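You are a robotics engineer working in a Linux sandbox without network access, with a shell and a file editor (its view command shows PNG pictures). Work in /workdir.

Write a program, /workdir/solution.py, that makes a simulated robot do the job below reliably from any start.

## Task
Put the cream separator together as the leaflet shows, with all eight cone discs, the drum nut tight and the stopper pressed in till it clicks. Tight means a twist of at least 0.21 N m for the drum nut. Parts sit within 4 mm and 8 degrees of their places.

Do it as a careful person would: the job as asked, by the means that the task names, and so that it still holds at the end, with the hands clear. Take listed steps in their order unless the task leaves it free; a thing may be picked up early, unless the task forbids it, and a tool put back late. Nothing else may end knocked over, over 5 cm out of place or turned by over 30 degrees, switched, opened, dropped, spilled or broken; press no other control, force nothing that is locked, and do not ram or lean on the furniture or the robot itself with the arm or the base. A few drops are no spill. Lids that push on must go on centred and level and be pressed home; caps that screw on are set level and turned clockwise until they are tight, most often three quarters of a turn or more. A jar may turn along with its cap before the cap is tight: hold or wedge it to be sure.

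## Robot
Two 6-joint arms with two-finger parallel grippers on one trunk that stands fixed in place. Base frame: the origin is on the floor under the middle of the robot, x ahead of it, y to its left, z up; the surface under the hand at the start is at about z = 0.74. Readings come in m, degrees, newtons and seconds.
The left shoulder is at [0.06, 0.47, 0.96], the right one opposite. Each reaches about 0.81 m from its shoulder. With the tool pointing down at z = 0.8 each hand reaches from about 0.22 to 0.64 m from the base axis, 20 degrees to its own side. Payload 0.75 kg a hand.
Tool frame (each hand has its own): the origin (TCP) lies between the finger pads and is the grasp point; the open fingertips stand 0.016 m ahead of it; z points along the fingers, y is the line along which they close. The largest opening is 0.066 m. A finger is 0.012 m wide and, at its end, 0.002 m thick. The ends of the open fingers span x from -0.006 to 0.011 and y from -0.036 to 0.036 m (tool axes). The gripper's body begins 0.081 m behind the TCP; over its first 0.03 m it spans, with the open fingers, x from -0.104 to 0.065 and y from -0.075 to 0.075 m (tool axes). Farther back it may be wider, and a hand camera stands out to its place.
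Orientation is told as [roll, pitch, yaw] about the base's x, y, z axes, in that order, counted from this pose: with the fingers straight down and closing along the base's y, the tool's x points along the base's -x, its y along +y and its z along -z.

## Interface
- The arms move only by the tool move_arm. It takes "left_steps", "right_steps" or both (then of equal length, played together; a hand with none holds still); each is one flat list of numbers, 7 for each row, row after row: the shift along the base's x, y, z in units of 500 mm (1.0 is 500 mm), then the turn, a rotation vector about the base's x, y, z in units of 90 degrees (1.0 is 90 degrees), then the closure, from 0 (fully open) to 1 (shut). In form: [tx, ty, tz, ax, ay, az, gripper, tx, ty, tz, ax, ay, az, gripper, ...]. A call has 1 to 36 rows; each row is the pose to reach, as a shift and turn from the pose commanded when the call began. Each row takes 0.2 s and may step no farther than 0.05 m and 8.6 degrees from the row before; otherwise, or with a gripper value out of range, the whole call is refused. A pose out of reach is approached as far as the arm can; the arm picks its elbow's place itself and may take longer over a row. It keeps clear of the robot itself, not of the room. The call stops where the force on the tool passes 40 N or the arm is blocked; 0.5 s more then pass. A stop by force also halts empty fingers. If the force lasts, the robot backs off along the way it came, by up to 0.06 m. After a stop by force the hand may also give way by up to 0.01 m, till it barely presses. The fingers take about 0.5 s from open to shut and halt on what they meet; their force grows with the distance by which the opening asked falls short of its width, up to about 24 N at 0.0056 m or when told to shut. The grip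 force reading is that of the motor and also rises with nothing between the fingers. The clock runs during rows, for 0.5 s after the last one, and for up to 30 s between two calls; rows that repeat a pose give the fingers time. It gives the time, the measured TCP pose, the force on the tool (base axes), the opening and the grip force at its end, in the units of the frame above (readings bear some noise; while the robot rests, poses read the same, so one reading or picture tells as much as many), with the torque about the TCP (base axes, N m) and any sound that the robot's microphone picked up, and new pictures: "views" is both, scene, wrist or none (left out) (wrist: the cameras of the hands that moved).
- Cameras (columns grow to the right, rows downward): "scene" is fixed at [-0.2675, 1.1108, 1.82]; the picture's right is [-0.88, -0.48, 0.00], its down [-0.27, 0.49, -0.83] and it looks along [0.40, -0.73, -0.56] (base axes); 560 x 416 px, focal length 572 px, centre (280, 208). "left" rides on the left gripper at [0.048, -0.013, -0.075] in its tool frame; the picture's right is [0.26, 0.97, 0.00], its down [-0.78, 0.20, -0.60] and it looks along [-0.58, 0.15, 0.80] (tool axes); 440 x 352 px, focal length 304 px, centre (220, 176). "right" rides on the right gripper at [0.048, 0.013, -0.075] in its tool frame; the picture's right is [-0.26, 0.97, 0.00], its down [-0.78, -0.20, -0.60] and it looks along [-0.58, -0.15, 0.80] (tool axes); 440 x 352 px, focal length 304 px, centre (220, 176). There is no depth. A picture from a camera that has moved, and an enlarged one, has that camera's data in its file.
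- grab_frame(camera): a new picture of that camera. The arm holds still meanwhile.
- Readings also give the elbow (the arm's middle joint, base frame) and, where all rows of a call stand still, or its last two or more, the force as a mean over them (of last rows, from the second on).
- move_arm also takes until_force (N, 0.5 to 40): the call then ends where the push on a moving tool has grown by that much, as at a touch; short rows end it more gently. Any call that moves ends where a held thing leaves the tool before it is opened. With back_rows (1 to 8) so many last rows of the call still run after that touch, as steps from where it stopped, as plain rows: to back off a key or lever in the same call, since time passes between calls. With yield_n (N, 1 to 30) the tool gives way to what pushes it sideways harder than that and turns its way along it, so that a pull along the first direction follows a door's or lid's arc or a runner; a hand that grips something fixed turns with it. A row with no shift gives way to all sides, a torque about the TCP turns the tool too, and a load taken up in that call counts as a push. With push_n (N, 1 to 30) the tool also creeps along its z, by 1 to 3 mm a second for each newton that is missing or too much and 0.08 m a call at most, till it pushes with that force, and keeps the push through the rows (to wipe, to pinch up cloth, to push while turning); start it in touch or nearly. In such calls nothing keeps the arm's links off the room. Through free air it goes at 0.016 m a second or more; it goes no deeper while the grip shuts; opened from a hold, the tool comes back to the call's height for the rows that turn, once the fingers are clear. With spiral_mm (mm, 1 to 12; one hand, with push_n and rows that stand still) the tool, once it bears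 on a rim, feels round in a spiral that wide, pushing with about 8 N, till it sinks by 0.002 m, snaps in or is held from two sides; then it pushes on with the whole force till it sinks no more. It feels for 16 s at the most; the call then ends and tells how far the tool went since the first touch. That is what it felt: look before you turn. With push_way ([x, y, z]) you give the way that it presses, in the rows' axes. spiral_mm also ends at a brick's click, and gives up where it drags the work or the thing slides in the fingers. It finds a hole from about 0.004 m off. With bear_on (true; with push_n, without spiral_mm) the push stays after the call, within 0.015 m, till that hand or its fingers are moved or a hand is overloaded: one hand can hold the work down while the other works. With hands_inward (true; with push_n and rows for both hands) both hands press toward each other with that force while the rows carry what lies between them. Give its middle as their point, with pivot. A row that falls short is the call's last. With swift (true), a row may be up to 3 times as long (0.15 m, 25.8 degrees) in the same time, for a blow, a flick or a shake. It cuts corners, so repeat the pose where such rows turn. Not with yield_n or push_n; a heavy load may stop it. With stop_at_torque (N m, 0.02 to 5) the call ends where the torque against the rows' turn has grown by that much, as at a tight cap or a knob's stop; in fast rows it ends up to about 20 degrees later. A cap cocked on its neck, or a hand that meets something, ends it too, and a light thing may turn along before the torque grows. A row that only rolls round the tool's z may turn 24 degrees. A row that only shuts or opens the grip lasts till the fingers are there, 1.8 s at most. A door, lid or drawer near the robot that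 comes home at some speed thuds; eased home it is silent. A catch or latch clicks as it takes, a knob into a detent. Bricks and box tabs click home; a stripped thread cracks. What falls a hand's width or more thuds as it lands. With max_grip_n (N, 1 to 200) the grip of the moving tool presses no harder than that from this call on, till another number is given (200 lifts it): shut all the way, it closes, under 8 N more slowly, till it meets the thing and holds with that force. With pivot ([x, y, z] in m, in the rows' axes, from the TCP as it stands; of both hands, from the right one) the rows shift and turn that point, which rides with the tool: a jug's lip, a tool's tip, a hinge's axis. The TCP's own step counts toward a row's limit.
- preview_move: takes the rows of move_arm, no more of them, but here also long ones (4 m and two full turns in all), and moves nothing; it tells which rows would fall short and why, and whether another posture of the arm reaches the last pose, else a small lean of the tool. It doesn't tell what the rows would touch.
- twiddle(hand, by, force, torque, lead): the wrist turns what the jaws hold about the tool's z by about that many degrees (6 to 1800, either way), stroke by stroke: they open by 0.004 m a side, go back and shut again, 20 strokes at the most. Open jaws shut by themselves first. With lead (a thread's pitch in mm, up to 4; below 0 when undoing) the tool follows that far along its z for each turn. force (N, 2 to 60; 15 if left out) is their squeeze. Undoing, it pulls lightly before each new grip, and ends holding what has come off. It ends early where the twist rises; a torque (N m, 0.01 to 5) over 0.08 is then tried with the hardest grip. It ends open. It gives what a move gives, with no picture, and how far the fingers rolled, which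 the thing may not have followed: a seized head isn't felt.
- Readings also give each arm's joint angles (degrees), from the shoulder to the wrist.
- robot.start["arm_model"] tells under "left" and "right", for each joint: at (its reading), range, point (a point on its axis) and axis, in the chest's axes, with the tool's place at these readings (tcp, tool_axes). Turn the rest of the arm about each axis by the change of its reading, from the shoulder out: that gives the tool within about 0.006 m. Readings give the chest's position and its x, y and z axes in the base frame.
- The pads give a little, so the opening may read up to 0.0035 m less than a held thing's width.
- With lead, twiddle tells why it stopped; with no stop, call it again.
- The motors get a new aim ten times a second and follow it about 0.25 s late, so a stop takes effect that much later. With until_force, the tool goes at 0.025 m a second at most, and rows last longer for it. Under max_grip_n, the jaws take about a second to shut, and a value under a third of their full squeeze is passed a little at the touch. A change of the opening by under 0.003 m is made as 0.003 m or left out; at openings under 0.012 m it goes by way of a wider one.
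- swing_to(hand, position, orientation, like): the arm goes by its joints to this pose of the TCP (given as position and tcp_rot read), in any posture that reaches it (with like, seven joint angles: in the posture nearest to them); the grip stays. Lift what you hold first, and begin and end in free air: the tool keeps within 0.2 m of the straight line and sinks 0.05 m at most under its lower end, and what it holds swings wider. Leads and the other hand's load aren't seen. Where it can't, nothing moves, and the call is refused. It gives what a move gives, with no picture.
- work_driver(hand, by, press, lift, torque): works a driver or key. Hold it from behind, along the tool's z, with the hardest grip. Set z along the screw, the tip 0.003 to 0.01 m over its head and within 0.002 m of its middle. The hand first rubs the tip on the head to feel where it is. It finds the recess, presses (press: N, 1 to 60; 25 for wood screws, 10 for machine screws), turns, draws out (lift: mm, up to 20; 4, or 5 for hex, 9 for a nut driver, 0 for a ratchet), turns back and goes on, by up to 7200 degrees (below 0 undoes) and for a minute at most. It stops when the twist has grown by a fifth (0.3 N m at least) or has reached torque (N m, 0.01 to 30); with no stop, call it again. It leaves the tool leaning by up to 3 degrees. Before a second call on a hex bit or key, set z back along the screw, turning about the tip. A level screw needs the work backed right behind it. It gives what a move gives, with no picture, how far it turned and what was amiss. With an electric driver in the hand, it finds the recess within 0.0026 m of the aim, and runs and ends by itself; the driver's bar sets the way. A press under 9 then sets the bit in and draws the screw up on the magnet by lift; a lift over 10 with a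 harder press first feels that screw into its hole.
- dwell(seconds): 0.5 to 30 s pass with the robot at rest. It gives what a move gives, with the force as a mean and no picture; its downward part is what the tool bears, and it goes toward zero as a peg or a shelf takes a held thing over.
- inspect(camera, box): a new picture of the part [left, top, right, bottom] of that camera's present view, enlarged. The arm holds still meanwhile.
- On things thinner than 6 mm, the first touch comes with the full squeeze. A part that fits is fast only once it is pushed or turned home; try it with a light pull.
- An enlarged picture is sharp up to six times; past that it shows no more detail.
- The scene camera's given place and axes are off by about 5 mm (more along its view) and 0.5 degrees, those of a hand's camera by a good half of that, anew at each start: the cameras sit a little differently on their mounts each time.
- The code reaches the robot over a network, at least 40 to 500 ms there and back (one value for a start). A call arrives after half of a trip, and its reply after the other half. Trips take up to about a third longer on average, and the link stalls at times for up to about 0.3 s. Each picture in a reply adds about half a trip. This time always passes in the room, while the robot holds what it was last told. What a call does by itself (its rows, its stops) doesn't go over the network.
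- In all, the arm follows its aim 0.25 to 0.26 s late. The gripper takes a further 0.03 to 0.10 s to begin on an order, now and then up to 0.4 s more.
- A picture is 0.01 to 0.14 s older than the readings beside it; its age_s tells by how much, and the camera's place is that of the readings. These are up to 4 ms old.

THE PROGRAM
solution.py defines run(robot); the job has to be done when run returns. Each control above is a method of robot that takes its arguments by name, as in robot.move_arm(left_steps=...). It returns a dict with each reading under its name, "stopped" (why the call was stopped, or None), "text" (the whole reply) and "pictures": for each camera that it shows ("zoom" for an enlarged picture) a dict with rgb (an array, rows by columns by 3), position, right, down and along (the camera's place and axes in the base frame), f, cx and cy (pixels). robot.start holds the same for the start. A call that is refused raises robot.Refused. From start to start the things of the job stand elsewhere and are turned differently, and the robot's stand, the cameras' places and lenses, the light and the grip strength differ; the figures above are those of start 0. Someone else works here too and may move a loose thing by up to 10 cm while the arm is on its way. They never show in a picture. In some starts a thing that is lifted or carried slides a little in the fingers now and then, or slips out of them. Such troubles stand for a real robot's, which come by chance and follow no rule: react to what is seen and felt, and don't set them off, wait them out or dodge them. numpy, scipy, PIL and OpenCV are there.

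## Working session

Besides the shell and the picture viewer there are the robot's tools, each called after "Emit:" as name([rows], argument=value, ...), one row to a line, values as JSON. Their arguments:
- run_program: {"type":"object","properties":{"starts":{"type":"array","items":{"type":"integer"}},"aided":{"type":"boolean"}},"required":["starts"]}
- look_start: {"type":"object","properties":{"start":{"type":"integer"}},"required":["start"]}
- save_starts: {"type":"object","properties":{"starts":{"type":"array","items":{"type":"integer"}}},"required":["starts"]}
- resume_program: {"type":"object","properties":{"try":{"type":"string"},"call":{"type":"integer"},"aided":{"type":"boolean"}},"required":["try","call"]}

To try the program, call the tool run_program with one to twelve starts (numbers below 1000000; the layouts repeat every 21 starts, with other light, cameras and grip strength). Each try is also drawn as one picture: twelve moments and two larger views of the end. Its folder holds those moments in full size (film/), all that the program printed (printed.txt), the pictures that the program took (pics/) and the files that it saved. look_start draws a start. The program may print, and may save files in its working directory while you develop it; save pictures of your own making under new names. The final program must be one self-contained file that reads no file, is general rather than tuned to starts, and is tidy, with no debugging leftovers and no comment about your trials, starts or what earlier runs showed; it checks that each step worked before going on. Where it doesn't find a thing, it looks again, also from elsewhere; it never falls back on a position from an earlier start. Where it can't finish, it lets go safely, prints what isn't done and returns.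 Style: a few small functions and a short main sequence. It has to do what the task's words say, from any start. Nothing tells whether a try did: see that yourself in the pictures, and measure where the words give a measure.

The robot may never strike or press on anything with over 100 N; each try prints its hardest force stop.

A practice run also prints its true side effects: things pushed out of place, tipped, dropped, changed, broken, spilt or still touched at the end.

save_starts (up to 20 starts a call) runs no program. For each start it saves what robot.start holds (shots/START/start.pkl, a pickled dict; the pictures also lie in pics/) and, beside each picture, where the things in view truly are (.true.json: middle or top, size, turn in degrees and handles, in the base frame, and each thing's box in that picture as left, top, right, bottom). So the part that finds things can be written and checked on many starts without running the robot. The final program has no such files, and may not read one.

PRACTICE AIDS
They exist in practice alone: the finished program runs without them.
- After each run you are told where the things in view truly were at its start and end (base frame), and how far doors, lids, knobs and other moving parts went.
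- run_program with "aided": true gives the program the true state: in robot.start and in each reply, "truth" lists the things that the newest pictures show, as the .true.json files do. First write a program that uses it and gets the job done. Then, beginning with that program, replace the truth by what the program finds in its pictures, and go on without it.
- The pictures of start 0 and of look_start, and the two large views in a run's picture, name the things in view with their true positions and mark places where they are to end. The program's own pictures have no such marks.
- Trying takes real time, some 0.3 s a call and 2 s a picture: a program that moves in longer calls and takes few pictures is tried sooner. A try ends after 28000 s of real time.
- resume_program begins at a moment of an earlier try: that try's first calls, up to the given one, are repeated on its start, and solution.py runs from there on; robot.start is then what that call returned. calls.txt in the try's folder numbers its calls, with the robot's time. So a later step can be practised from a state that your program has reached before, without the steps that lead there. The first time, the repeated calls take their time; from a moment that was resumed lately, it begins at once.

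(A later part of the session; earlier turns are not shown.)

View /workdir/dev/m.png

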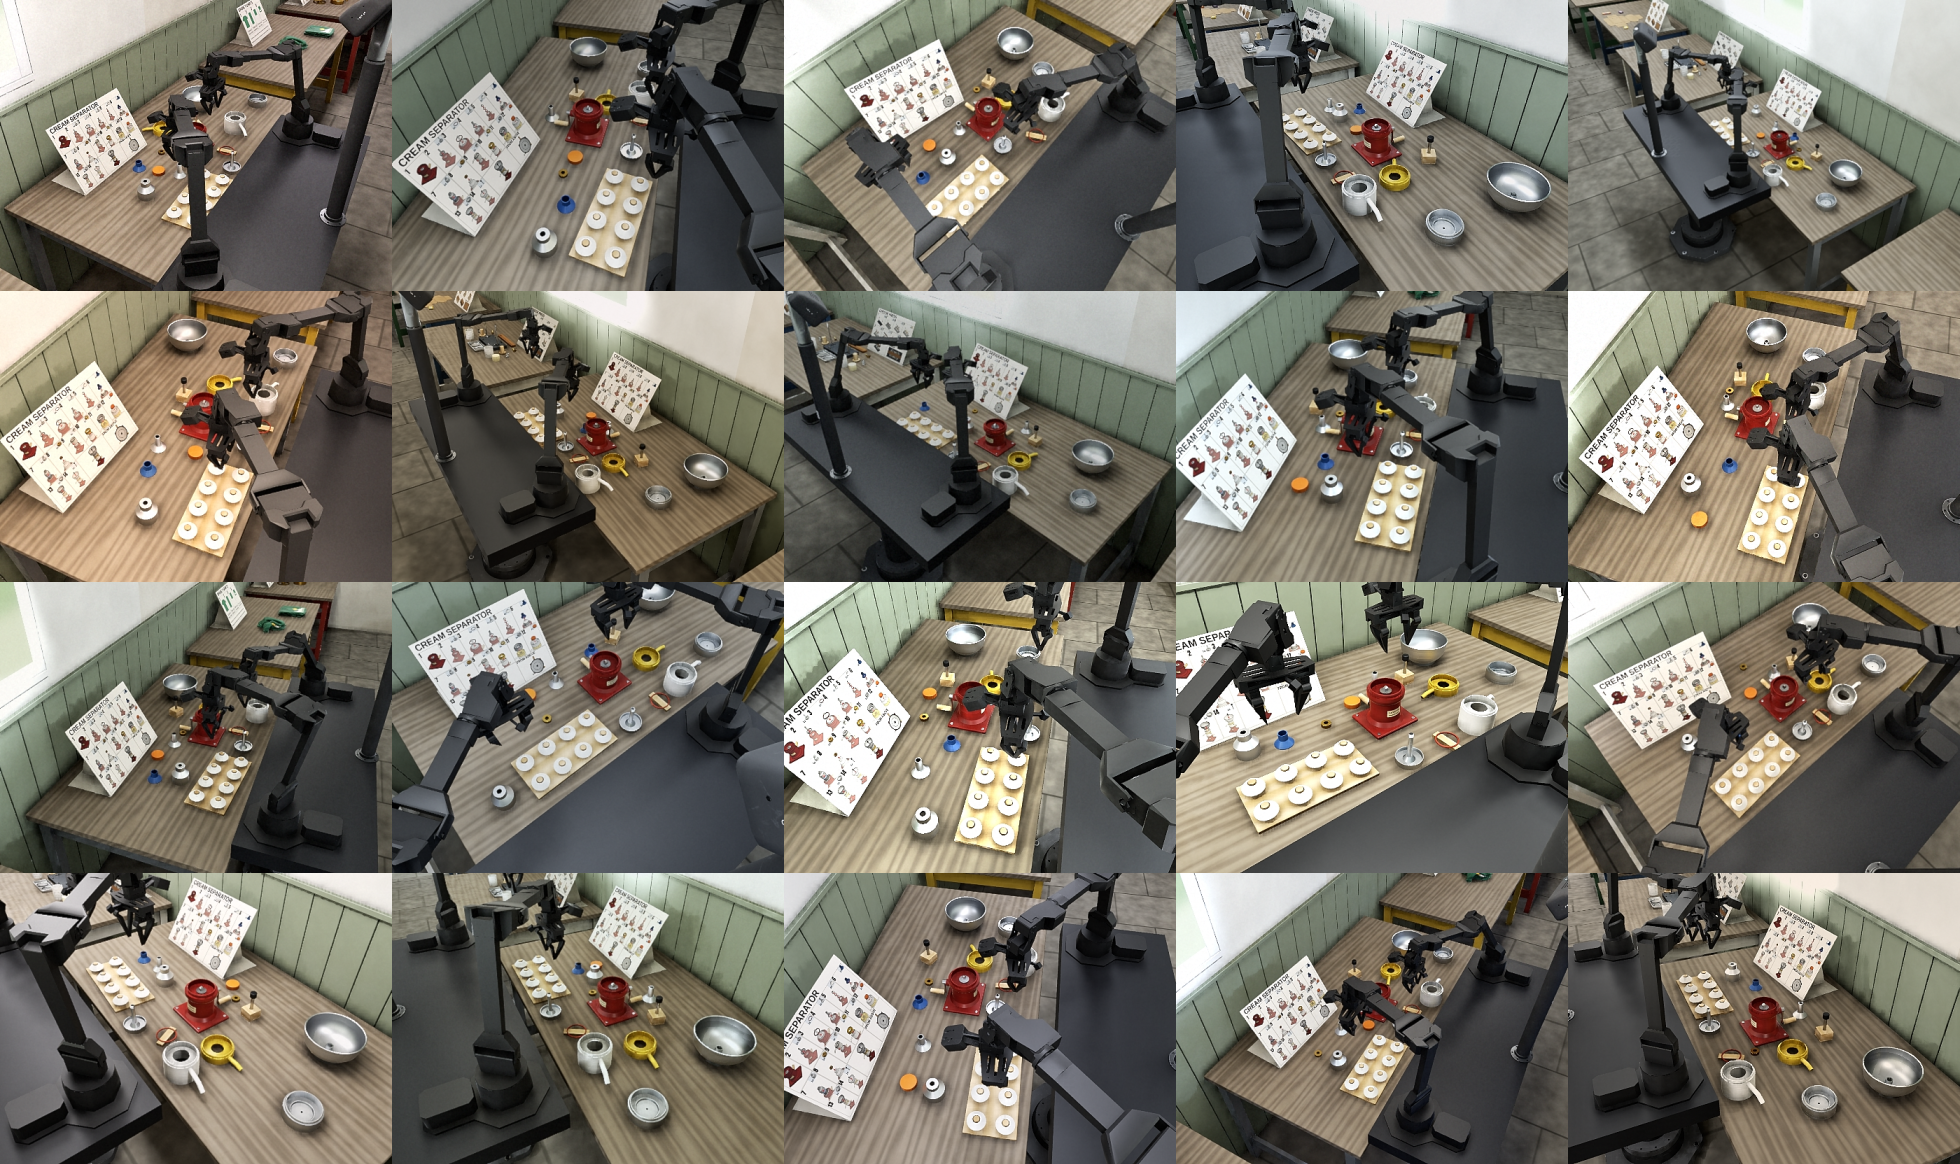

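```bash
mkdir -p /workdir/src; cd /workdir; cat > src/a_head.py <<'E'
"""Puts the cream separator together.

The hand cameras find every part by fitting its outline to the pictures. The same fits calibrate the soft arms.
Each part is then picked, measured in the hand, set in its place and checked there.
"""
import itertools
from dataclasses import dataclass

import cv2
import numpy as np

MM, DEG = 1e-3, np.pi / 180
TABLE = 0.74
X, Y, Z = np.eye(3)


class Trouble(Exception):
    """A step did not work."""


# ---------------------------------------------------------------- geometry

def turn(vector):
    return cv2.Rodrigues(np.asarray(vector, float))[0]


def turn_between(start, end):
    return cv2.Rodrigues(end[:3, :3] @ start[:3, :3].T)[0].ravel()


def frame(position=(0, 0, 0), rotation=np.eye(3)):
    pose = np.eye(4)
    pose[:3, :3], pose[:3, 3] = rotation, position
    return pose


def nudged(pose, shift, spin=(0, 0, 0)):
    return frame(pose[:3, 3] + shift, turn(spin) @ pose[:3, :3])


def apply(pose, points):
    return points @ pose[:3, :3].T + pose[:3, 3]


def inverse(pose):
    return frame(-pose[:3, :3].T @ pose[:3, 3], pose[:3, :3].T)


def unit(vectors):
    return vectors / (np.linalg.norm(vectors, axis=-1, keepdims=True) + 1e-12)


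def wrap(angle, period=2 * np.pi):
    return (angle + period / 2) % period - period / 2


def heading(angle):
    return np.array([np.cos(angle), np.sin(angle), 0.0])


def bearing(vector):
    return np.arctan2(vector[1], vector[0])


def pointing(yaw, tilt=0.0, roll=0.0):
    """Tool axes with the fingers down, leant by tilt towards the direction yaw and by roll to its left."""
    return turn(yaw * Z) @ turn(-tilt * Y) @ turn(roll * X) @ np.diag([-1.0, 1, -1])

E
cat > src/b_kin.py <<'E'

# ---------------------------------------------------------------- kinematics

LINKS = np.array([[0, 0, 0], [0.06, 0, 0.3], [0, 0, 0.3], [0, 0, 0], [0, 0, 0], [0, 0, 0.1997]])
AXES = np.array([Z, Y, Y, Z, Y, Z])
LOWEST = np.array([-120, -95, 33, -85, 20, -168]) * DEG
HIGHEST = np.array([120, 63, 170, 85, 119, 168]) * DEG


def chain(joints, shoulder):
    """Each joint's axis and place, and the tool's pose."""
    place, rotation, axes, places = shoulder, np.eye(3), [], []
    for angle, axis, link in zip(joints, AXES, LINKS):
        axes.append(rotation @ axis)
        places.append(place)
        rotation = rotation @ turn(angle * axis)
        place = place + rotation @ link
    return np.array(axes), np.array(places), frame(place, rotation)


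def solve(pose, shoulder):
    """Joint angles for a tool pose, elbow up. Beyond the reach the elbow comes out straight."""
    upper, fore, crook = np.linalg.norm(LINKS[1]), LINKS[2, 2], np.arctan2(LINKS[1, 0], LINKS[1, 2])
    wrist = pose[:3, 3] - pose[:3, 2] * LINKS[5, 2] - shoulder
    elbow = np.arccos(np.clip((wrist @ wrist - upper ** 2 - fore ** 2) / (2 * upper * fore), -1, 1))
    lean = np.arctan2(np.hypot(*wrist[:2]), wrist[2]) - np.arctan2(fore * np.sin(elbow), upper + fore * np.cos(elbow))
    hand = (turn(bearing(wrist) * Z) @ turn((lean + elbow) * Y)).T @ pose[:3, :3]
    return np.array([bearing(wrist), lean - crook, elbow + crook, np.arctan2(hand[1, 2], hand[0, 2]),
                     np.arccos(np.clip(hand[2, 2], -1, 1)), np.arctan2(hand[2, 1], -hand[2, 0])])


def within_limits(joints):
    return bool(np.all((joints > LOWEST) & (joints < HIGHEST)))


def gravity_torques(axes, places, tool):
    masses = ((0.8, places[1] + 0.7 * (places[2] - places[1]), 2), (0.7, places[2] + 0.6 * (places[3] - places[2]), 3),
              (0.9, places[3] + 0.08 * tool[:3, 2], 6))
    torques = np.zeros(6)
    for mass, centre, borne_by in masses:
        lever = centre - places
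        torques[:borne_by] += (9.81 * mass * (axes[:, 1] * lever[:, 0] - axes[:, 0] * lever[:, 1]))[:borne_by]
    return torques

E
cat > src/c_arm.py <<'E'

# ---------------------------------------------------------------- estimation

class Filter:
    """One Gaussian over the errors of both arms and the poses of all things."""

    def __init__(self):
        self.mean, self.cov = np.zeros(0), np.zeros((0, 0))

    def add(self, spread):
        slots = np.arange(len(self.mean), len(self.mean) + len(spread))
        self.mean, self.cov = np.pad(self.mean, (0, len(spread))), np.pad(self.cov, (0, len(spread)))
        self.forget(slots, spread)
        return slots

    def forget(self, slots, spread, keep=0.0):
        self.mean[slots] *= keep
        self.cov[slots] *= keep
        self.cov[:, slots] *= keep
        self.cov[slots, slots] += (1 - keep ** 2) * np.square(spread)

    def update(self, jacobian, prior, change, posterior):
        gain = np.linalg.solve(prior, jacobian @ self.cov).T
        self.mean += gain @ change
        self.cov -= gain @ (prior - posterior) @ gain.T
        self.cov = (self.cov + self.cov.T) / 2


# ---------------------------------------------------------------- arms

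FULL_GAP = 0.066
FRICTION = np.array([0.17, 0.2, 0.5, 0.17, 0.1, 0.37]) * DEG
DRIFT = np.array([0.06, 0.06, 0.08, 0.15, 0.15, 0.15]) * DEG


class Arm:
    """One arm: its calibration, and moves that allow for the friction in its joints."""

    def __init__(self, robot, name, belief):
        self.robot, self.name, self.belief = robot, name, belief
        self.side = 1 if name == "right" else -1
        self.shoulder = np.array([0.06, -0.47 * self.side, 0.96])
        self.zero = belief.add(np.array([1, 1, 1, 2, 2, 4]) * DEG)
        self.sag = belief.add(np.array([0, 0.05, 0.1, 0.3, 0.3, 0]) * DEG)
        self.drift = belief.add(DRIFT)
        self.foot = belief.add(np.full(3, 1.5 * MM))
        self.mount = belief.add([3 * MM] * 3 + [0.3 * DEG] * 3)
        self.joints = None
        self.read(robot.start)
        self.lens = inverse(chain(self.joints, self.shoulder)[2]) @ camera_pose(robot.start["pictures"][name])
        self.command, self.sense, self.closure, self.load = self.joints.copy(), np.zeros(6), 0.0, None

    def read(self, reply):
        roll, pitch, yaw = np.radians(reply[self.name + "_tcp_rot"])
        joints = solve(frame(reply[self.name + "_position"], pointing(yaw, -pitch, roll)), self.shoulder)
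        if self.joints is not None:
            self.belief.forget(self.drift, DRIFT, keep=np.exp(-np.abs(joints - self.joints).sum() / 1.5))
        self.joints, self.gap, self.reply = joints, reply[self.name + "_finger_gap"], reply

    def error(self, joints):
        mean = self.belief.mean
        return mean[self.zero] + mean[self.drift] + mean[self.sag] * gravity_torques(*chain(joints, self.shoulder))

    def tool(self, joints=None):
        """The tool's true pose at these joint readings."""
        joints = self.joints if joints is None else joints
        return chain(joints + self.error(joints), self.shoulder + self.belief.mean[self.foot])[2]

    def camera_in_tool(self):
        mount = self.belief.mean[self.mount]
        return nudged(self.lens, mount[:3], mount[3:])

    def joints_for(self, pose):
        joints = solve(pose, self.shoulder + self.belief.mean[self.foot])
        return joints - self.error(joints - self.belief.mean[self.zero])

    def jacobian(self, point, slots=None):
        """How a frame that rides with the tool at this point moves with the state; slots: its own error."""
        shoulder = self.shoulder + self.belief.mean[self.foot]
        axes, places, tool = chain(self.joints + self.error(self.joints), shoulder)
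        by_joint = np.hstack([np.cross(axes, point - places), axes]).T
        result = np.zeros((6, len(self.belief.mean)))
        result[:, self.zero] = result[:, self.drift] = by_joint
        result[:, self.sag] = by_joint * gravity_torques(*chain(self.joints, self.shoulder))
        result[:3, self.foot] = np.eye(3)
        if slots is not None:
            result[:, slots] = np.kron(np.eye(2), tool[:3, :3])
        return result

    def friction(self, joints):
        band = FRICTION.copy()
        band[1] += 0.07 * DEG * abs(gravity_torques(*chain(joints, self.shoulder))[1])
        return band

    def play(self, path, **options):
        """Runs through joint readings, aiming ahead of each by the friction. Returns why it stopped, or None."""
        for first in range(0, len(path), 36):
            origin, last, rows = chain(self.command, self.shoulder)[2], self.joints, []
            lead, moved = self.command - self.joints, np.zeros(6, bool)
            for goal in path[first:first + 36]:
                moving = np.abs(goal - last) > 0.03 * DEG
                self.sense = np.where(moving, np.sign(goal - last), self.sense)
                lead = np.where(moving, self.sense * self.friction(goal), lead)
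                last, moved = np.where(moving, goal, last), moved | moving
                aim = chain(last + lead, self.shoulder)[2]
                rows += [*(aim[:3, 3] - origin[:3, 3]) / 0.5, *turn_between(origin, aim) / (90 * DEG), self.closure]
            self.read(self.robot.move_arm(**{self.name + "_steps": [float(value) for value in rows]}, **options))
            self.command = np.where(moved, self.joints + lead, self.command)
            if self.reply["stopped"]:
                self.command = self.joints.copy()
                return self.reply["stopped"]
        return None

    def sweep(self, start, goal, step=28 * MM):
        """Rows that ease from one set of joint readings to another."""
        probes = [chain(start + (goal - start) * part, self.shoulder)[2] for part in np.linspace(0, 1, 7)]
        rows = max(max(np.linalg.norm(a[:3, 3] - b[:3, 3]) / step, np.linalg.norm(turn_between(a, b)) / (6 * DEG))
                   for a, b in zip(probes, probes[1:]))
        speeds = np.concatenate([[0.5], np.ones(int(6 * rows)), [0.5, 0.15]])
        return [start + (goal - start) * part for part in np.cumsum(speeds) / speeds.sum()]


def camera_pose(picture):
    left, _, right = np.linalg.svd(np.column_stack([picture["right"], picture["down"], picture["along"]]))
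    return frame(picture["position"], left @ right)

E
cat > dev/e4.py <<'E'
import pickle
def run(robot):
    belief=Filter();arms={n:Arm(robot,n,belief) for n in('right','left')}
    LOG=[]
    def post(a,w,r,z,t,yaw=0): return solve(frame(a.shoulder*[1,1,0]+r*heading(w*DEG)+z*Z,pointing((w+yaw)*DEG,t*DEG)),a.shoulder)
    def go(a,q,pic=True):
        st=a.play(a.sweep(a.joints,q))
        if st: print(st)
        if pic:
            r=robot.grab_frame(camera=a.name)
            LOG.append(dict(arm=a.name,goal=q,move=a.reply,rep=r,sense=a.sense.copy()))
    R,L=arms['right'],arms['left']
    go(L,post(L,10,.25,1.05,0),False)
    for w in(70,44,18,-8,-34,-60): go(R,post(R,w,.24,1.03,-15))
    for w in(-50,-28,-6,16,38,60): go(R,post(R,w,.5,1.03,0))
    go(R,post(R,-30,.25,1.05,0),False)
    for w in(-15,-42,-70): go(L,post(L,w,.24,1.03,-15))
    for w in(-70,-50,-30,-10): go(L,post(L,w,.5,1.03,0))
    pickle.dump(dict(start=robot.start,log=LOG),open('log.pkl','wb'))
    print(list(LOG[0]['rep']))
    print(np.degrees(np.std([solve(frame(l['move'][l['arm']+'_position'],R_(l['move'][l['arm']+'_tcp_rot'])),arms[l['arm']].shoulder)-l['goal'] for l in LOG],0)).round(2))
def R_(a):
    r,p,y=np.radians(a);return pointing(y,-p,r)
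E
cat src/a_head.py src/b_kin.py src/c_arm.py dev/e4.py > solution.py; python3 - <<'E'
import pickle,numpy as np
import solution as S
class Rb: start=pickle.load(open('shots/1/start.pkl','rb'))
b=S.Filter();a=S.Arm(Rb,'right',b);print(np.degrees(a.joints),Rb.start['right_joint angles'],a.lens.round(4))
print(np.degrees(np.load('dev/th1.npy')).round(3), np.load('dev/th1.npy').round(4))
for r,z,t in((.24,1.03,-15),(.5,1.03,0),(.25,1.05,0)):
    print(np.degrees(S.solve(S.frame(a.shoulder*[1,1,0]+r*S.X+z*S.Z,S.pointing(0,t*S.DEG)),a.shoulder)).round(1))
E
```

```text
[ 4.98067409e+01  3.58764014e+00  8.35075757e+01 -5.22700802e-02
  9.40437476e+01  4.94980752e+01] [49.8, 3.7, 0.0, 83.4, 0.0, 94.1, 49.4] [[-2.535e-01 -7.754e-01 -5.784e-01  4.840e-02]
 [ 9.673e-01 -2.028e-01 -1.521e-01  1.320e-02]
 [ 7.000e-04 -5.980e-01  8.015e-01 -7.490e-02]
 [ 0.000e+00  0.000e+00  0.000e+00  1.000e+00]]
[ 4.350e-01  1.330e-01  5.260e-01 -1.658e+00 -6.840e-01  5.656e+00
 -3.120e-01  3.500e-02 -8.800e-02  1.790e-01  1.990e-01 -3.530e-01
 -4.000e-03  3.600e-02 -1.180e-01  5.000e-03 -5.500e-02 -5.400e-01
 -1.450e-01] [ 0.0076  0.0023  0.0092 -0.0289 -0.0119  0.0987 -0.0054  0.0006 -0.0015
  0.0031  0.0035 -0.0062 -0.0001  0.0006 -0.0021  0.0001 -0.001  -0.0094
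 -0.0025]
[  0.  -12.3 110.5   0.   96.8   0. ]
[ 0.  30.2 52.   0.  97.8  0. ]
[  0.  -20.7 113.    0.   87.7   0. ]
```

Emit:
run_program(starts=[0,2,10,13], aided=true)

```text
start 0: the program ran to its end; ended at 69 s after 40 calls; force stops 0; side effects: none; picture: runs/007_start0/film.png
truly, at the start (base frame, m): drum base middle [0.257, -0.197, 0.787], turned -101.0 degrees; sealing ring middle [0.329, -0.301, 0.754], turned -83.0 degrees; disc carrier middle [0.436, -0.054, 0.769], turned -20.0 degrees; cone disc middle [0.239, 0.172, 0.771], turned -88.0 degrees; cone disc middle [0.243, 0.086, 0.771], turned -88.0 degrees; cone disc middle [0.246, 0.0, 0.771], turned -88.0 degrees; cone disc middle [0.25, -0.086, 0.771], turned -88.0 degrees; cone disc middle [0.325, 0.175, 0.771], turned -88.0 degrees; cone disc middle [0.329, 0.089, 0.771], turned -88.0 degrees; cone disc middle [0.332, 0.003, 0.771], turned -88.0 degrees; cone disc middle [0.336, -0.083, 0.771], turned -88.0 degrees; necked top disc middle [0.615, -0.008, 0.759], turned -7.0 degrees; drum hood middle [0.486, 0.125, 0.777], turned -179.0 degrees; skim milk spout middle [0.352, -0.483, 0.779], turned 139.0 degrees; cream spout middle [0.707, -0.306, 0.756], turned 31.0 degrees; float chamber middle [0.38, -0.819, 0.76], turned -28.0 degrees
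truly, at the end (base frame, m): drum base middle [0.257, -0.197, 0.787], turned -101.0 degrees; sealing ring middle [0.329, -0.301, 0.754], turned -83.0 degrees; disc carrier middle [0.436, -0.054, 0.769], turned -20.0 degrees; cone disc middle [0.239, 0.172, 0.771], turned -88.0 degrees; cone disc middle [0.243, 0.086, 0.771], turned -88.0 degrees; cone disc middle [0.246, 0.0, 0.771], turned -88.0 degrees; cone disc middle [0.25, -0.086, 0.771], turned -88.0 degrees; cone disc middle [0.329, 0.089, 0.771], turned -88.0 degrees; cone disc middle [0.332, 0.003, 0.771], turned -88.0 degrees; cone disc middle [0.336, -0.083, 0.771], turned -88.0 degrees; drum hood middle [0.486, 0.125, 0.777], turned -179.0 degrees; skim milk spout middle [0.352, -0.483, 0.779], turned 139.0 degrees; cream spout middle [0.707, -0.306, 0.756], turned 31.0 degrees; float chamber middle [0.38, -0.819, 0.76], turned -28.0 degrees; milk tank middle [0.645, -0.622, 0.785], turned 45.0 degrees; tank stopper middle [0.554, -0.42, 0.795], turned -126.0 degrees
['stopped', 'text', 'taken', 'truth', 'pictures']
[0.36 0.36 0.63 0.36 0.41 0.54]

start 2: the program ran to its end; ended at 58 s after 40 calls; force stops 0; side effects: none; picture: runs/007_start2/film.png
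truly, at the start (base frame, m): drum base middle [0.341, 0.004, 0.787], turned -39.0 degrees; sealing ring middle [0.26, -0.132, 0.754], turned -63.0 degrees; disc carrier middle [0.544, 0.066, 0.769], turned 147.0 degrees; cone disc middle [0.28, 0.397, 0.771], turned -94.0 degrees; cone disc middle [0.275, 0.311, 0.771], turned -94.0 degrees; cone disc middle [0.269, 0.225, 0.771], turned -94.0 degrees; cone disc middle [0.263, 0.139, 0.771], turned -94.0 degrees; cone disc middle [0.366, 0.391, 0.771], turned -94.0 degrees; cone disc middle [0.36, 0.305, 0.771], turned -94.0 degrees; cone disc middle [0.355, 0.219, 0.771], turned -94.0 degrees; cone disc middle [0.349, 0.134, 0.771], turned -94.0 degrees; necked top disc middle [0.501, 0.335, 0.759], turned 169.0 degrees; drum hood middle [0.478, 0.207, 0.777], turned 137.0 degrees; skim milk spout middle [0.285, -0.318, 0.779], turned -97.0 degrees; cream spout middle [0.476, -0.224, 0.756], turned -102.0 degrees; float chamber middle [0.449, -0.445, 0.76], turned 170.0 degrees
truly, at the end (base frame, m): drum base middle [0.341, 0.004, 0.787], turned -39.0 degrees; sealing ring middle [0.26, -0.132, 0.754], turned -63.0 degrees; disc carrier middle [0.544, 0.066, 0.769], turned 147.0 degrees; cone disc middle [0.28, 0.397, 0.771], turned -94.0 degrees; cone disc middle [0.275, 0.311, 0.771], turned -94.0 degrees; cone disc middle [0.269, 0.225, 0.771], turned -94.0 degrees; cone disc middle [0.263, 0.139, 0.771], turned -94.0 degrees; cone disc middle [0.36, 0.305, 0.771], turned -94.0 degrees; cone disc middle [0.355, 0.219, 0.771], turned -94.0 degrees; cone disc middle [0.349, 0.134, 0.771], turned -94.0 degrees; necked top disc middle [0.501, 0.335, 0.759], turned 169.0 degrees; drum hood middle [0.478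, 0.207, 0.777], turned 137.0 degrees; skim milk spout middle [0.285, -0.318, 0.779], turned -97.0 degrees; cream spout middle [0.476, -0.224, 0.756], turned -102.0 degrees; float chamber middle [0.449, -0.445, 0.76], turned 170.0 degrees; milk float middle [0.584, 0.214, 0.749], turned -78.0 degrees
['stopped', 'text', 'taken', 'truth', 'pictures']
[0.41 0.6  0.84 0.46 0.6  0.67]

start 10: the program ran to its end; ended at 56 s after 40 calls; force stops 0; side effects: none; picture: runs/007_start10/film.png
truly, at the start (base frame, m): drum base middle [0.29, -0.007, 0.787], turned -144.0 degrees; sealing ring middle [0.342, -0.119, 0.754], turned -90.0 degrees; disc carrier middle [0.59, 0.064, 0.769], turned 10.0 degrees; cone disc middle [0.288, 0.375, 0.771], turned -94.0 degrees; cone disc middle [0.281, 0.289, 0.771], turned -94.0 degrees; cone disc middle [0.275, 0.204, 0.771], turned -94.0 degrees; cone disc middle [0.268, 0.118, 0.771], turned -94.0 degrees; cone disc middle [0.373, 0.369, 0.771], turned -94.0 degrees; cone disc middle [0.367, 0.283, 0.771], turned -94.0 degrees; cone disc middle [0.361, 0.197, 0.771], turned -94.0 degrees; cone disc middle [0.354, 0.111, 0.771], turned -94.0 degrees; necked top disc middle [0.573, 0.311, 0.759], turned 114.0 degrees; drum hood middle [0.474, 0.282, 0.777], turned -111.0 degrees; skim milk spout middle [0.285, -0.319, 0.779], turned -101.0 degrees; cream spout middle [0.532, -0.284, 0.756], turned -85.0 degrees; milk float middle [0.622, 0.175, 0.749], turned 47.0 degrees
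truly, at the end (base frame, m): drum base middle [0.29, -0.007, 0.787], turned -144.0 degrees; sealing ring middle [0.342, -0.119, 0.754], turned -90.0 degrees; disc carrier middle [0.59, 0.064, 0.769], turned 10.0 degrees; cone disc middle [0.288, 0.375, 0.771], turned -94.0 degrees; cone disc middle [0.281, 0.289, 0.771], turned -94.0 degrees; cone disc middle [0.275, 0.204, 0.771], turned -94.0 degrees; cone disc middle [0.268, 0.118, 0.771], turned -94.0 degrees; cone disc middle [0.373, 0.369, 0.771], turned -94.0 degrees; cone disc middle [0.367, 0.283, 0.771], turned -94.0 degrees; cone disc middle [0.361, 0.197, 0.771], turned -94.0 degrees; cone disc middle [0.354, 0.111, 0.771], turned -94.0 degrees; necked top disc middle [0.573, 0.311, 0.759], turned 114.0 degrees; drum hood middle [0.474, 0.282, 0.777], turned -111.0 degrees; skim milk spout middle [0.285, -0.319, 0.779], turned -101.0 degrees; float chamber middle [0.414, -0.53, 0.76], turned 134.0 degrees; milk float middle [0.622, 0.175, 0.749], turned 47.0 degrees
['stopped', 'text', 'taken', 'truth', 'pictures']
[0.36 0.5  0.79 0.4  0.57 0.51]

start 13: the program ran to its end; ended at 72 s after 40 calls; force stops 0; side effects: none; picture: runs/007_start13/film.png
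truly, at the start (base frame, m): drum base middle [0.288, -0.289, 0.787], turned -92.0 degrees; sealing ring middle [0.277, -0.424, 0.754], turned -86.0 degrees; disc carrier middle [0.646, -0.44, 0.769], turned -57.0 degrees; cone disc middle [0.34, 0.103, 0.771], turned -92.0 degrees; cone disc middle [0.336, 0.017, 0.771], turned -92.0 degrees; cone disc middle [0.333, -0.069, 0.771], turned -92.0 degrees; cone disc middle [0.329, -0.155, 0.771], turned -92.0 degrees; cone disc middle [0.426, 0.099, 0.771], turned -92.0 degrees; cone disc middle [0.422, 0.013, 0.771], turned -92.0 degrees; cone disc middle [0.419, -0.073, 0.771], turned -92.0 degrees; cone disc middle [0.415, -0.159, 0.771], turned -92.0 degrees; necked top disc middle [0.558, -0.044, 0.759], turned 41.0 degrees; drum hood middle [0.58, 0.055, 0.777], turned -96.0 degrees; skim milk spout middle [0.297, -0.593, 0.779], turned -72.0 degrees; cream spout middle [0.491, -0.598, 0.756], turned 93.0 degrees; float chamber middle [0.424, -0.854, 0.76], turned -61.0 degrees
truly, at the end (base frame, m): drum base middle [0.288, -0.289, 0.787], turned -92.0 degrees; sealing ring middle [0.277, -0.424, 0.754], turned -86.0 degrees; disc carrier middle [0.646, -0.44, 0.769], turned -57.0 degrees; cone disc middle [0.34, 0.103, 0.771], turned -92.0 degrees; cone disc middle [0.336, 0.017, 0.771], turned -92.0 degrees; cone disc middle [0.333, -0.069, 0.771], turned -92.0 degrees; cone disc middle [0.329, -0.155, 0.771], turned -92.0 degrees; cone disc middle [0.426, 0.099, 0.771], turned -92.0 degrees; cone disc middle [0.422, 0.013, 0.771], turned -92.0 degrees; cone disc middle [0.419, -0.073, 0.771], turned -92.0 degrees; cone disc middle [0.415, -0.159, 0.771], turned -92.0 degrees; necked top disc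 middle [0.558, -0.044, 0.759], turned 41.0 degrees; drum hood middle [0.58, 0.055, 0.777], turned -96.0 degrees; skim milk spout middle [0.297, -0.593, 0.779], turned -72.0 degrees; cream spout middle [0.491, -0.598, 0.756], turned 93.0 degrees; float chamber middle [0.424, -0.854, 0.76], turned -61.0 degrees
['stopped', 'text', 'taken', 'truth', 'pictures']
[0.33 0.46 0.82 0.22 0.4  0.6 ]
```

```bash
cd /workdir; cat > dev/b1.py <<'E'
import pickle,numpy as np,sys
sys.path.insert(0,'.')
import solution as S
np.set_printoptions(precision=2,suppress=True,linewidth=200)
for s in (0,2):
    d=pickle.load(open(f'runs/007_start{s}/log.pkl','rb'))
    for l in d['log']:
        a=l['arm'];sh=np.array([.06,-.47 if a=='right' else .47,.96])
        T=S.frame(l['move'][a+'_position'],S.R_(l['move'][a+'_tcp_rot']))
        q=S.solve(T,sh);C=S.inverse(T)@S.camera_pose(l['rep']['pictures'][a])
        print(a[0],np.degrees(l['goal']).round(0),np.degrees(q-l['goal']),l['sense'],C[:3,3]*1e3,np.degrees(S.turn_between(np.eye(4),C)),l['move']['time_s'])
    print(l['move']['text'])
E
python3 dev/b1.py; cat runs/007_start0/calls.txt | head -20
```

```text
r [ 70. -12. 111.  -0.  97.   0.] [-0.78 -0.16 -0.67  0.77  1.14 -0.75] [ 1. -1.  1.  0.  1. -1.] [ 48.32  12.23 -74.8 ] [-25.75 -33.3  100.63] 8.5
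r [ 44. -12. 111.  -0.  97.  -0.] [ 0.01 -0.07  0.25  0.71 -0.28  0.09] [-1.  1.  1. -1. -1.  1.] [ 47.97  12.47 -74.84] [-25.71 -33.35 100.71] 11.1
r [ 18. -12. 111.   0.  97.   0.] [ 0.14  0.01  0.05  0.03  0.15 -0.25] [-1.  1. -1. -1.  1. -1.] [ 48.13  12.29 -75.19] [-25.74 -33.27 100.71] 13.8
r [ -8. -12. 111.  -0.  97.  -0.] [ 0.17  0.04 -0.19 -0.   -0.15  0.74] [-1.  1. -1. -1. -1.  1.] [ 47.79  12.51 -74.97] [-25.75 -33.26 100.72] 16.5
r [-34. -12. 111.  -0.  97.  -0.] [-0.56 -0.59  0.76 -0.1   0.02 -1.13] [-1. -1.  1. -1.  1. -1.] [ 47.97  12.88 -74.9 ] [-25.57 -33.24 100.8 ] 19.1
r [-60. -12. 111.   0.  97.   0.] [ 0.93  0.11 -0.24  0.19  0.13  1.12] [-1.  1. -1.  1.  1.  1.] [ 47.85  12.72 -74.79] [-25.69 -33.31 100.85] 21.8
r [-50.  30.  52.   0.  98.   0.] [-0.36  0.68  0.42 -0.   -0.3  -0.26] [ 1.  1. -1. -1.  1. -1.] [ 47.23  13.06 -74.95] [-25.72 -33.38 100.69] 25.6
r [-28.  30.  52.   0.  98.   0.] [ 0.05  0.22 -0.68 -0.1   0.36  0.43] [ 1. -1. -1. -1.  1.  1.] [ 47.8   12.61 -74.81] [-25.7  -33.26 100.79] 28.7
r [-6. 30. 52.  0. 98. -0.] [-0.01 -0.17  0.54  0.2  -0.17 -0.18] [ 1. -1.  1.  1. -1. -1.] [ 47.65  12.54 -74.99] [-25.76 -33.22 100.71] 31.7
r [16. 30. 52.  0. 98. -0.] [-0.13  0.49 -0.6  -0.2   0.21  0.14] [ 1.  1. -1. -1.  1.  1.] [ 47.88  12.43 -74.86] [-25.76 -33.33 100.71] 34.8
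r [38. 30. 52.  0. 98. -0.] [-0.04 -0.51  1.02  0.31 -0.9  -0.5 ] [ 1. -1.  1.  1. -1. -1.] [ 48.18  12.42 -74.57] [-25.8  -33.27 100.76] 37.8
r [60. 30. 52.  0. 98. -0.] [ 0.13  0.41 -0.72 -0.4   0.51  0.67] [ 1.  1. -1. -1.  1.  1.] [ 48.27  12.68 -74.92] [-25.78 -33.4  100.72] 40.9
l [-15. -12. 111.  -0.  97.  -0.] [ 0.44  0.3  -0.24 -0.8   0.03 -0.44] [-1.  1. -1.  1.  1. -1.] [ 47.79 -12.61 -74.69] [-31.17 -23.85  72.38] 50.5
l [-42. -12. 111.  -0.  97.  -0.] [ 0.39 -0.09  0.26 -0.12  0.03  0.66] [-1. -1.  1.  1. -1.  1.] [ 47.87 -12.59 -75.11] [-31.18 -23.92  72.43] 53.2
l [-70. -12. 111.   0.  97.  -0.] [ 0.22  0.42 -0.64  0.18 -0.08 -0.06] [-1.  1. -1.  1. -1. -1.] [ 48.16 -12.57 -74.98] [-31.08 -23.92  72.36] 55.8
l [-70.  30.  52.   0.  98.  -0.] [-0.05  0.51  0.82 -0.2  -0.43  0.03] [-1.  1. -1. -1.  1.  1.] [ 48.02 -12.13 -74.91] [-31.09 -23.89  72.4 ] 59.7
l [-50.  30.  52.   0.  98.  -0.] [-0.16 -0.35 -0.24  0.2  -0.01  0.46] [ 1. -1. -1.  1.  1.  1.] [ 48.27 -12.51 -74.75] [-31.17 -23.89  72.38] 62.8
l [-30.  30.  52.   0.  98.  -0.] [ 0.18  0.61  0.57 -0.3   0.22  0.04] [ 1.  1.  1. -1.  1. -1.] [ 47.55 -12.37 -74.6 ] [-31.32 -23.79  72.43] 65.9
l [-10.  30.  52.   0.  98.   0.] [-0.16  0.05 -1.42  0.31  0.47 -0.22] [ 1. -1. -1.  1. -1. -1.] [ 47.71 -12.71 -74.83] [-31.19 -23.91  72.41] 68.9
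time_s: 68.9
left_position: [0.5546, 0.3824, 1.0369]
left_tcp_rot: [0.3, -0.9, -9.9]
left_ft_force: [-2.5, 1.5, -5.0]
left_moment: [-0.11, -0.1, -0.06]
left_finger_gap: 0.066
left_finger_force: 0.2
left_joint angles: [10.2, 30.3, 0.0, 50.5, -0.3, 98.3, 0.1]
left_elbow: [0.2601, 0.4339, 1.1891]
right_position: [0.2741, -0.5934, 1.0585]
right_tcp_rot: [0.2, -0.5, -29.2]
right_ft_force: [3.2, -2.2, 0.6]
right_moment: [-0.05, 0.0, -0.05]
right_finger_gap: 0.066
right_finger_force: 0.1
right_joint angles: [-30.1, -21.5, 0.0, 112.0, 0.2, 89.0, -1.0]
right_elbow: [0.013, -0.443, 1.261]
left joints allow a turn about the tool's z of: [170.0, -170.0]
chest position: [0.0001, 0.0001, 0.96]
chest axes: [[1.0, 0.0, 0.0], [0.0, 1.0, 0.0], [0.0, 0.0, 1.0]]
r [ 70. -12. 111.  -0.  97.   0.] [-1.23 -0.2  -1.2   1.19  1.63 -1.02] [ 1. -1.  1.  0. -1. -1.] [ 48.65  13.2  -74.65] [-25.72 -33.36 100.65] 6.0
r [ 44. -12. 111.  -0.  97.  -0.] [ 0.64 -0.05  0.38  1.15  0.27  0.66] [-1.  1.  1. -1. -1.  1.] [ 48.22  12.85 -74.78] [-25.65 -33.32 100.82] 8.2
r [ 18. -12. 111.   0.  97.   0.] [-0.11  0.1  -0.39  0.04  0.19 -0.59] [-1.  1. -1. -1. -1. -1.] [ 48.35  12.4  -74.84] [-25.76 -33.36 100.76] 10.4
r [ -8. -12. 111.  -0.  97.  -0.] [ 0.43 -0.43  0.28 -0.19 -0.34  0.78] [-1. -1.  1. -1. -1.  1.] [ 48.21  12.63 -74.59] [-25.63 -33.36 100.76] 12.6
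r [-34. -12. 111.  -0.  97.  -0.] [-0.12  0.49 -0.62  0.37  0.33 -0.45] [-1.  1. -1.  1.  1. -1.] [ 48.42  12.4  -74.61] [-25.69 -33.33 100.82] 14.8
r [-60. -12. 111.   0.  97.   0.] [-0.27 -0.6   0.53 -0.27 -0.13  0.48] [-1. -1.  1. -1. -1.  1.] [ 48.01  12.38 -74.6 ] [-25.61 -33.31 100.77] 17.0
r [-50.  30.  52.   0.  98.   0.] [-0.25  1.3  -0.26  0.39  0.07 -0.7 ] [ 1.  1. -1.  1.  1. -1.] [ 48.35  12.44 -74.8 ] [-25.65 -33.38 100.74] 20.4
r [-28.  30.  52.   0.  98.   0.] [ 0.08 -0.26  0.14 -0.61  0.13  0.5 ] [ 1. -1.  1. -1. -1.  1.] [ 48.32  12.35 -75.13] [-25.67 -33.27 100.81] 23.0
r [-6. 30. 52.  0. 98. -0.] [-0.14  0.65 -0.9   0.61 -0.14 -0.66] [ 1.  1. -1.  1. -1. -1.] [ 48.29  12.44 -74.91] [-25.69 -33.39 100.79] 25.6
r [16. 30. 52.  0. 98. -0.] [-0.23 -0.5   0.86 -0.3  -0.16  0.43] [ 1. -1.  1. -1.  1.  1.] [ 48.37  12.46 -74.5 ] [-25.74 -33.32 100.84] 28.2
r [38. 30. 52.  0. 98. -0.] [ 0.17  1.29 -2.29  0.2   1.11 -0.5 ] [ 1.  1. -1.  1.  1. -1.] [ 48.32  12.73 -74.67] [-25.74 -33.35 100.81] 30.8
r [60. 30. 52.  0. 98. -0.] [-0.13 -0.41  0.64 -0.3  -0.42  0.43] [ 1. -1.  1. -1. -1.  1.] [ 48.34  13.04 -74.84] [-25.76 -33.36 100.81] 33.4
l [-15. -12. 111.  -0.  97.  -0.] [ 0.25  0.07  0.14 -0.03  0.09 -0.83] [-1.  1. -1.  1.  1. -1.] [ 48.72 -13.11 -74.32] [-31.14 -24.01  72.4 ] 42.4
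l [-42. -12. 111.  -0.  97.  -0.] [ 0.46 -0.29 -0.56 -0.05 -0.25  1.02] [-1. -1. -1.  1. -1.  1.] [ 48.65 -13.46 -74.63] [-31.14 -23.92  72.44] 44.6
l [-70. -12. 111.   0.  97.  -0.] [-0.29  0.91  0.34 -0.07  0.35 -0.58] [-1.  1.  1.  1.  1. -1.] [ 48.53 -13.26 -74.57] [-31.14 -24.    72.41] 46.8
l [-70.  30.  52.   0.  98.  -0.] [ 0.19 -0.    1.56  0.1  -1.26  0.6 ] [ 1.  1. -1.  1.  1.  1.] [ 48.16 -13.01 -74.27] [-31.11 -23.99  72.46] 50.2
l [-50.  30.  52.   0.  98.  -0.] [-0.52  0.06 -0.18 -0.3  -0.19 -0.56] [ 1.  1. -1. -1.  1. -1.] [ 48.31 -13.31 -74.29] [-31.16 -23.94  72.49] 52.8
l [-30.  30.  52.   0.  98.  -0.] [ 0.19 -0.85  0.85  0.2   0.1   0.71] [ 1. -1.  1.  1.  1.  1.] [ 48.69 -13.26 -74.66] [-31.17 -23.95  72.4 ] 55.4
l [-10.  30.  52.   0.  98.   0.] [-0.32  0.57 -0.42 -0.19 -0.75 -0.84] [ 1.  1. -1. -1. -1. -1.] [ 48.8  -12.41 -74.37] [-31.19 -23.96  72.32] 58.0
time_s: 58.0
left_position: [0.5562, 0.379, 1.0272]
left_tcp_rot: [-0.2, -0.6, -9.5]
left_ft_force: [-7.3, 1.1, -1.2]
left_moment: [0.08, 0.01, -0.11]
left_finger_gap: 0.0659
left_finger_force: 0.1
left_joint angles: [10.3, 30.8, 0.0, 51.5, 0.2, 97.0, 0.7]
left_elbow: [0.262, 0.433, 1.1868]
right_position: [0.2726, -0.5926, 1.0565]
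right_tcp_rot: [0.4, -0.6, -29.1]
right_ft_force: [1.8, -0.2, 1.2]
right_moment: [-0.02, 0.03, -0.08]
right_finger_gap: 0.0659
right_finger_force: 0.0
right_joint angles: [-30.3, -21.9, 0.0, 112.7, 0.5, 88.6, -1.3]
right_elbow: [0.011, -0.4409, 1.2608]
left joints allow a turn about the tool's z of: [170.0, -170.0]
chest position: [-0.0001, -0.0, 0.9599]
chest axes: [[1.0, 0.0, 0.0], [0.0, 1.0, 0.0], [0.0, 0.0, 1.0]]
1 4.9 s move_arm
2 8.5 s move_arm
3 8.8 s grab_frame
4 11.1 s move_arm
5 11.4 s grab_frame
6 13.8 s move_arm
7 14.1 s grab_frame
8 16.5 s move_arm
9 16.8 s grab_frame
10 19.1 s move_arm
11 19.4 s grab_frame
12 21.8 s move_arm
13 22.1 s grab_frame
14 25.6 s move_arm
15 25.9 s grab_frame
16 28.7 s move_arm
17 29.0 s grab_frame
18 31.7 s move_arm
19 32.0 s grab_frame
20 34.8 s move_arm
```

```bash
cd /workdir; cat dev/e3.py | tail -32; python3 - <<'E'
import pickle,numpy as np
np.set_printoptions(precision=2,suppress=True,linewidth=200)
import solution as S
d=pickle.load(open('runs/006_start1/log.pkl','rb'))
prev=None;n=0
for l in d['log']:
    if 'q0' not in l or l['tag'] in('gap',) or l['arm']!='right': continue
    T=S.frame(l['rep']['right_position'],S.R_(l['rep']['right_tcp_rot']));q=S.solve(T,np.array([.06,-.47,.96]))
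    if prev is not None and 14<n<62: print(l['tag'],len(l['Q']),np.degrees(l['cq']-prev),np.degrees(l['cq']-q),l['rep']['time_s'])
    prev=l['cq'];n+=1
print(n)
E
```

```text
def run(robot):
    L=Arm(robot,'left');R=Arm(robot,'right');R.off=np.array([.44,.13,.53,-1.66,-.68,5.66])*D
    rng=np.random.default_rng(0)
    try:
        L.goq(ik(np.array([.3,.5,1.05]),tool(0),-1))
        R.goq(ik(np.array([.55,-.14,1.0]),tool(10,20),1),hold=2,views='wrist',tag='leaf')
        R.pic('leaf',[130,100,330,260])
        R.goq(ik(np.array([.36,-.02,.95]),tool(90,0),1),hold=2)
        for g in (0,.15,.3,.5,.7,.85,1,.7,.3,0):
            R.goq(R.cq,g=g,hold=4,views='wrist',tag='gap')
            print(g,R.last['right_finger_gap'],R.last['right_finger_force'])
        R.goq(ik(np.array([.36,-.12,1.0]),tool(0,0),1),hold=2)
        L.goq(ik(np.array([.36,.25,1.10]),tool(-90,48),-1),hold=2)
        for yaw,g in((0,0),(90,0),(90,1),(135,1),(-45,0),(-90,0)):
            R.goq(ik(np.array([.36,-.12,1.0]),tool(yaw,0),1)-R.off,g=g,hold=3)
            R.pic('hand',[110,70,330,246],'left')
        L.goq(ik(np.array([.3,.5,1.05]),tool(0),-1))
        for p,T in (([.45,-.25,1.0],tool(25,0)),([.6,-.1,.98],tool(35,25)),([.3,-.45,1.0],tool(0,0))):
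            q=ik(np.array(p),T,1);R.goq(q,hold=3)
            for k in range(24):
                R.goq(q+rng.choice([-1,1],6)*rng.uniform(.5,2,6)*D*[1,1,1,1,1,2],hold=int(rng.choice([0,0,2,6])),tag='id')
                if k%6==0:
                    r=robot.dwell(seconds=3);R.last=r;LOG.append(dict(arm='right',cq=R.cq,q=R.q(),rep=r,tag='dwell'))
    finally:
        save(robot)
id 8 [ 1.84 -3.21 -1.59  0.08 -1.11 -4.03] [ 0.51 -1.04 -0.56 -0.81 -0.29 -0.11] 74.9
id 7 [ 0.25  2.61  1.22 -0.37  0.22 -0.66] [ 0.69  0.39 -0.02 -1.01  0.11  0.24] 77.0
id 1 [-2.55  1.09  0.52 -0.56 -2.2   5.29] [ 0.33  0.23  0.39 -0.96 -0.22  1.04] 81.5
id 1 [ 2.63 -0.25 -2.41  3.23  2.93 -0.03] [ 0.41 -0.08 -0.85 -0.61  0.28  0.69] 82.4
id 1 [ 0.4   0.25  3.2  -0.77  0.12 -6.19] [ 0.83  0.22  0.39 -1.11  0.03  0.2 ] 83.3
id 8 [ 0.24 -0.16 -3.17 -1.37 -0.09  7.71] [ 0.72 -0.03 -0.7  -0.86 -0.28  0.96] 85.6
id 7 [-2.4  -3.33  2.64  1.39 -3.28 -4.82] [ 0.46 -0.87  0.14 -0.72 -0.26  0.12] 87.7
id 1 [-0.04  3.36 -2.02  0.47  2.72  4.95] [ 0.33  0.7  -1.07 -0.55  0.06  0.85] 88.5
id 8 [ 1.44 -1.08 -0.33 -2.4  -2.48 -7.33] [ 0.51 -0.46 -0.63 -0.87 -0.4  -0.01] 94.5
id 1 [-2.57  0.75 -1.01  0.33  0.    0.65] [ 0.37  0.3  -1.42 -0.84  0.08  0.79] 95.4
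id 7 [2.29 0.29 0.82 2.8  0.81 0.69] [ 0.38  0.46 -0.4  -0.67 -0.08  0.56] 97.5
id 1 [-2.12 -3.65  0.43  0.05  1.1  -0.05] [ 0.12 -0.67 -0.08 -0.87 -0.08  0.54] 98.4
id 7 [ 0.59  1.01 -1.1  -3.62  0.68  4.18] [ 0.53  0.36 -0.91 -1.03 -0.06  0.67] 100.5
id 4 [ 2.78  2.62  3.3  -0.12 -3.15 -5.28] [ 0.54  0.96 -0.5  -0.94 -0.04  0.16] 102.0
id 3 [-0.25 -0.97 -2.6   3.8   0.55  0.51] [ 0.31 -0.1  -0.77 -0.64 -0.26  0.47] 107.0
id 4 [-0.94 -2.72  2.45 -1.36  3.    6.67] [ 0.05 -0.71 -0.07 -0.82  0.29  0.54] 108.4
id 3 [ 0.16  3.34 -2.76  1.43 -2.27 -6.43] [ 0.21  0.43 -0.8  -0.77 -0.17 -0.22] 109.7
id 3 [-0.2   0.22  0.77 -3.04  2.42  0.08] [ 0.1   0.57 -0.23 -0.87  0.11  0.07] 111.0
id 1 [ 0.02 -2.19  2.43  2.54 -0.57  0.93] [ 0.12 -1.04  0.35 -0.49 -0.19  0.75] 111.9
 10 [  4.29  38.25 -60.26  -1.17  -5.43  -3.59] [ 0.41  1.91 -4.87 -1.14  1.96  0.07] 114.6
id 3 [-1.19  1.26 -1.68 -0.64 -1.37  1.59] [ 0.11  1.36 -3.77 -1.2   1.73  0.56] 115.8
id 2 [3.14 0.44 0.46 2.36 2.77 1.37] [ 0.22  0.28 -1.46 -0.88  0.45  0.93] 120.6
id 2 [-3.02 -0.71  3.21 -3.39 -0.18 -0.7 ] [ 0.42 -0.71 -1.57 -1.35  0.4   0.35] 121.9
id 8 [ 2.77 -0.   -3.69  2.51 -0.18 -4.52] [ 0.28  0.17 -1.76 -0.8   0.46 -0.09] 124.2
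id 1 [-2.2   0.63  3.47 -1.55  0.51 -1.21] [ 0.35  0.69 -4.92 -1.26  2.47  0.04] 125.0
id 8 [ 2.46 -2.87 -0.15 -1.16 -2.77 -0.13] [ 0.27 -0.88 -1.61 -1.25  0.56  0.15] 127.3
id 4 [-3.32  1.9  -0.54  1.26 -0.    5.88] [ 0.39  1.17 -2.95 -0.98  1.2   0.96] 128.8
id 7 [-0.17 -2.38  0.76  1.99  0.65 -5.42] [ 0.21  0.06 -3.85 -0.74  2.04  0.01] 134.5
id 7 [ 3.25  3.73 -2.87 -0.62  1.65  6.39] [ 0.26  2.19 -4.89 -1.23  2.33  1.19] 136.6
id 3 [-2.64 -1.21  2.82  0.59 -2.31 -6.96] [ 0.53 -0.26 -0.99 -1.08  0.17  0.15] 137.9
id 2 [ 1.68 -2.3  -2.84 -0.35 -0.69  2.1 ] [ 0.51 -0.71 -3.45 -1.28  1.09  0.91] 139.0
id 7 [0.92 2.85 0.21 0.34 1.4  4.74] [ 0.54  2.26 -6.27 -0.92  2.89  0.97] 141.1
id 1 [-2.29 -0.47  2.2  -0.25  2.51  0.63] [ 0.5   2.01 -5.71 -1.09  3.15  0.92] 142.1
id 1 [-0.36 -2.44  0.49 -0.08 -1.13 -0.31] [ 0.17 -0.09 -3.04 -1.16  1.19  0.54] 146.6
id 7 [ 0.36  2.1  -0.48 -1.8   1.1  -4.79] [ 0.47  1.43 -3.13 -1.03  1.55 -0.26] 148.7
id 4 [-0.86 -2.12 -1.99  1.82 -3.24  3.6 ] [ 0.22  0.56 -5.02 -1.05  2.51  0.96] 150.2
id 1 [ 2.21 -0.19 -1.11 -2.12  0.08  1.19] [ 0.29  0.73 -3.53 -1.14  1.22  0.7 ] 151.1
id 4 [ 1.13  3.51  2.5   2.71  1.83 -1.19] [ 0.46  2.26 -4.84 -1.06  2.22  0.2 ] 152.5
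id 1 [-1.23 -2.24  0.22 -3.61 -1.53  1.21] [ 0.39 -0.15 -2.18 -1.4   0.52  0.97] 153.4
id 3 [-2.61  1.87  0.99  3.74  2.56  0.17] [ 0.49  0.33 -1.86 -0.86  0.58  0.72] 158.4
id 1 [ 1.13  0.3  -2.73 -3.12 -2.97 -0.65] [ 0.69  0.12 -1.72 -1.41  0.24  0.23] 159.2
id 1 [ 2.26 -0.13 -0.62 -0.23  2.58 -5.4 ] [ 0.48 -0.29 -2.25 -1.3   1.53  0.31] 160.1
id 7 [ 0.12 -2.33 -0.58  0.09  0.02  5.91] [ 0.49 -1.2  -1.36 -0.97  0.62  0.75] 162.2
id 1 [-3.11  2.56  0.44  2.56 -2.66 -6.21] [ 0.54  1.66 -5.56 -1.16  2.49  0.12] 163.3
 16 [-28.   -78.5  105.66  -1.34  -1.06   8.11] [ 0.51 -0.37  0.63 -0.82 -0.31  1.08] 167.2
id 1 [-1.82  1.84  0.57 -0.8   1.45 -3.37] [ 0.77  0.7   0.46 -1.04 -0.08  0.66] 168.1
id 3 [ 3.54 -1.02 -1.19 -0.53 -2.24  4.57] [ 0.9  -0.1  -0.45 -1.04 -0.25  1.31] 173.0
84
```

```bash
cd /workdir; cat > dev/e5.py <<'E'
import pickle
def run(robot):
    belief=Filter();R=Arm(robot,'right',belief)
    LOG=[]
    R.play(R.sweep(R.joints,solve(frame([.5,-.47,.98],pointing(0,0)),R.shoulder)))
    def step(d,tag,n=1,hold=0,**kw):
        rows=[]
        for k in list(range(1,n+1))+[n]*hold: rows+=[float(x) for x in np.array(d)*k/n*MM/.5]+[0,0,0,0]
        r=robot.move_arm(right_steps=rows,**kw);r.pop('truth',None)
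        LOG.append(dict(d=d,tag=tag,rep=r))
    for ax in range(3):
        for sg in(1,-1):
            for k in range(20): step(np.eye(3)[ax]*sg*(.4 if ax==1 else .8),f'{ax}')
    for k in range(4): step(np.zeros(3),'rest',hold=10)
    for k in range(8):
        step(np.array([0,0,40.]),'up',2)
        step(np.array([0,0,-40.]),'down',[2,2,4,4,10,10,30,30][k])
    for k in range(8):
        step(np.array([0,40,0.]),'left',[2,2,4,4,10,10,30,30][k])
        step(np.array([0,-40,0.]),'right',[2,2,4,4,10,10,30,30][k])
    pickle.dump(dict(start=robot.start,log=LOG),open('log.pkl','wb'))
    print(robot.preview_move(right_steps=[0.,0,0,0,0,0,0])['text'])
    print(robot.preview_move(right_steps=[0.6,0,0,0,0,0,0])['text'])
def R_(a):
    r,p,y=np.radians(a);return pointing(y,-p,r)
E
cat src/a_head.py src/b_kin.py src/c_arm.py dev/e5.py > solution.py
```

```text
(no output)
```

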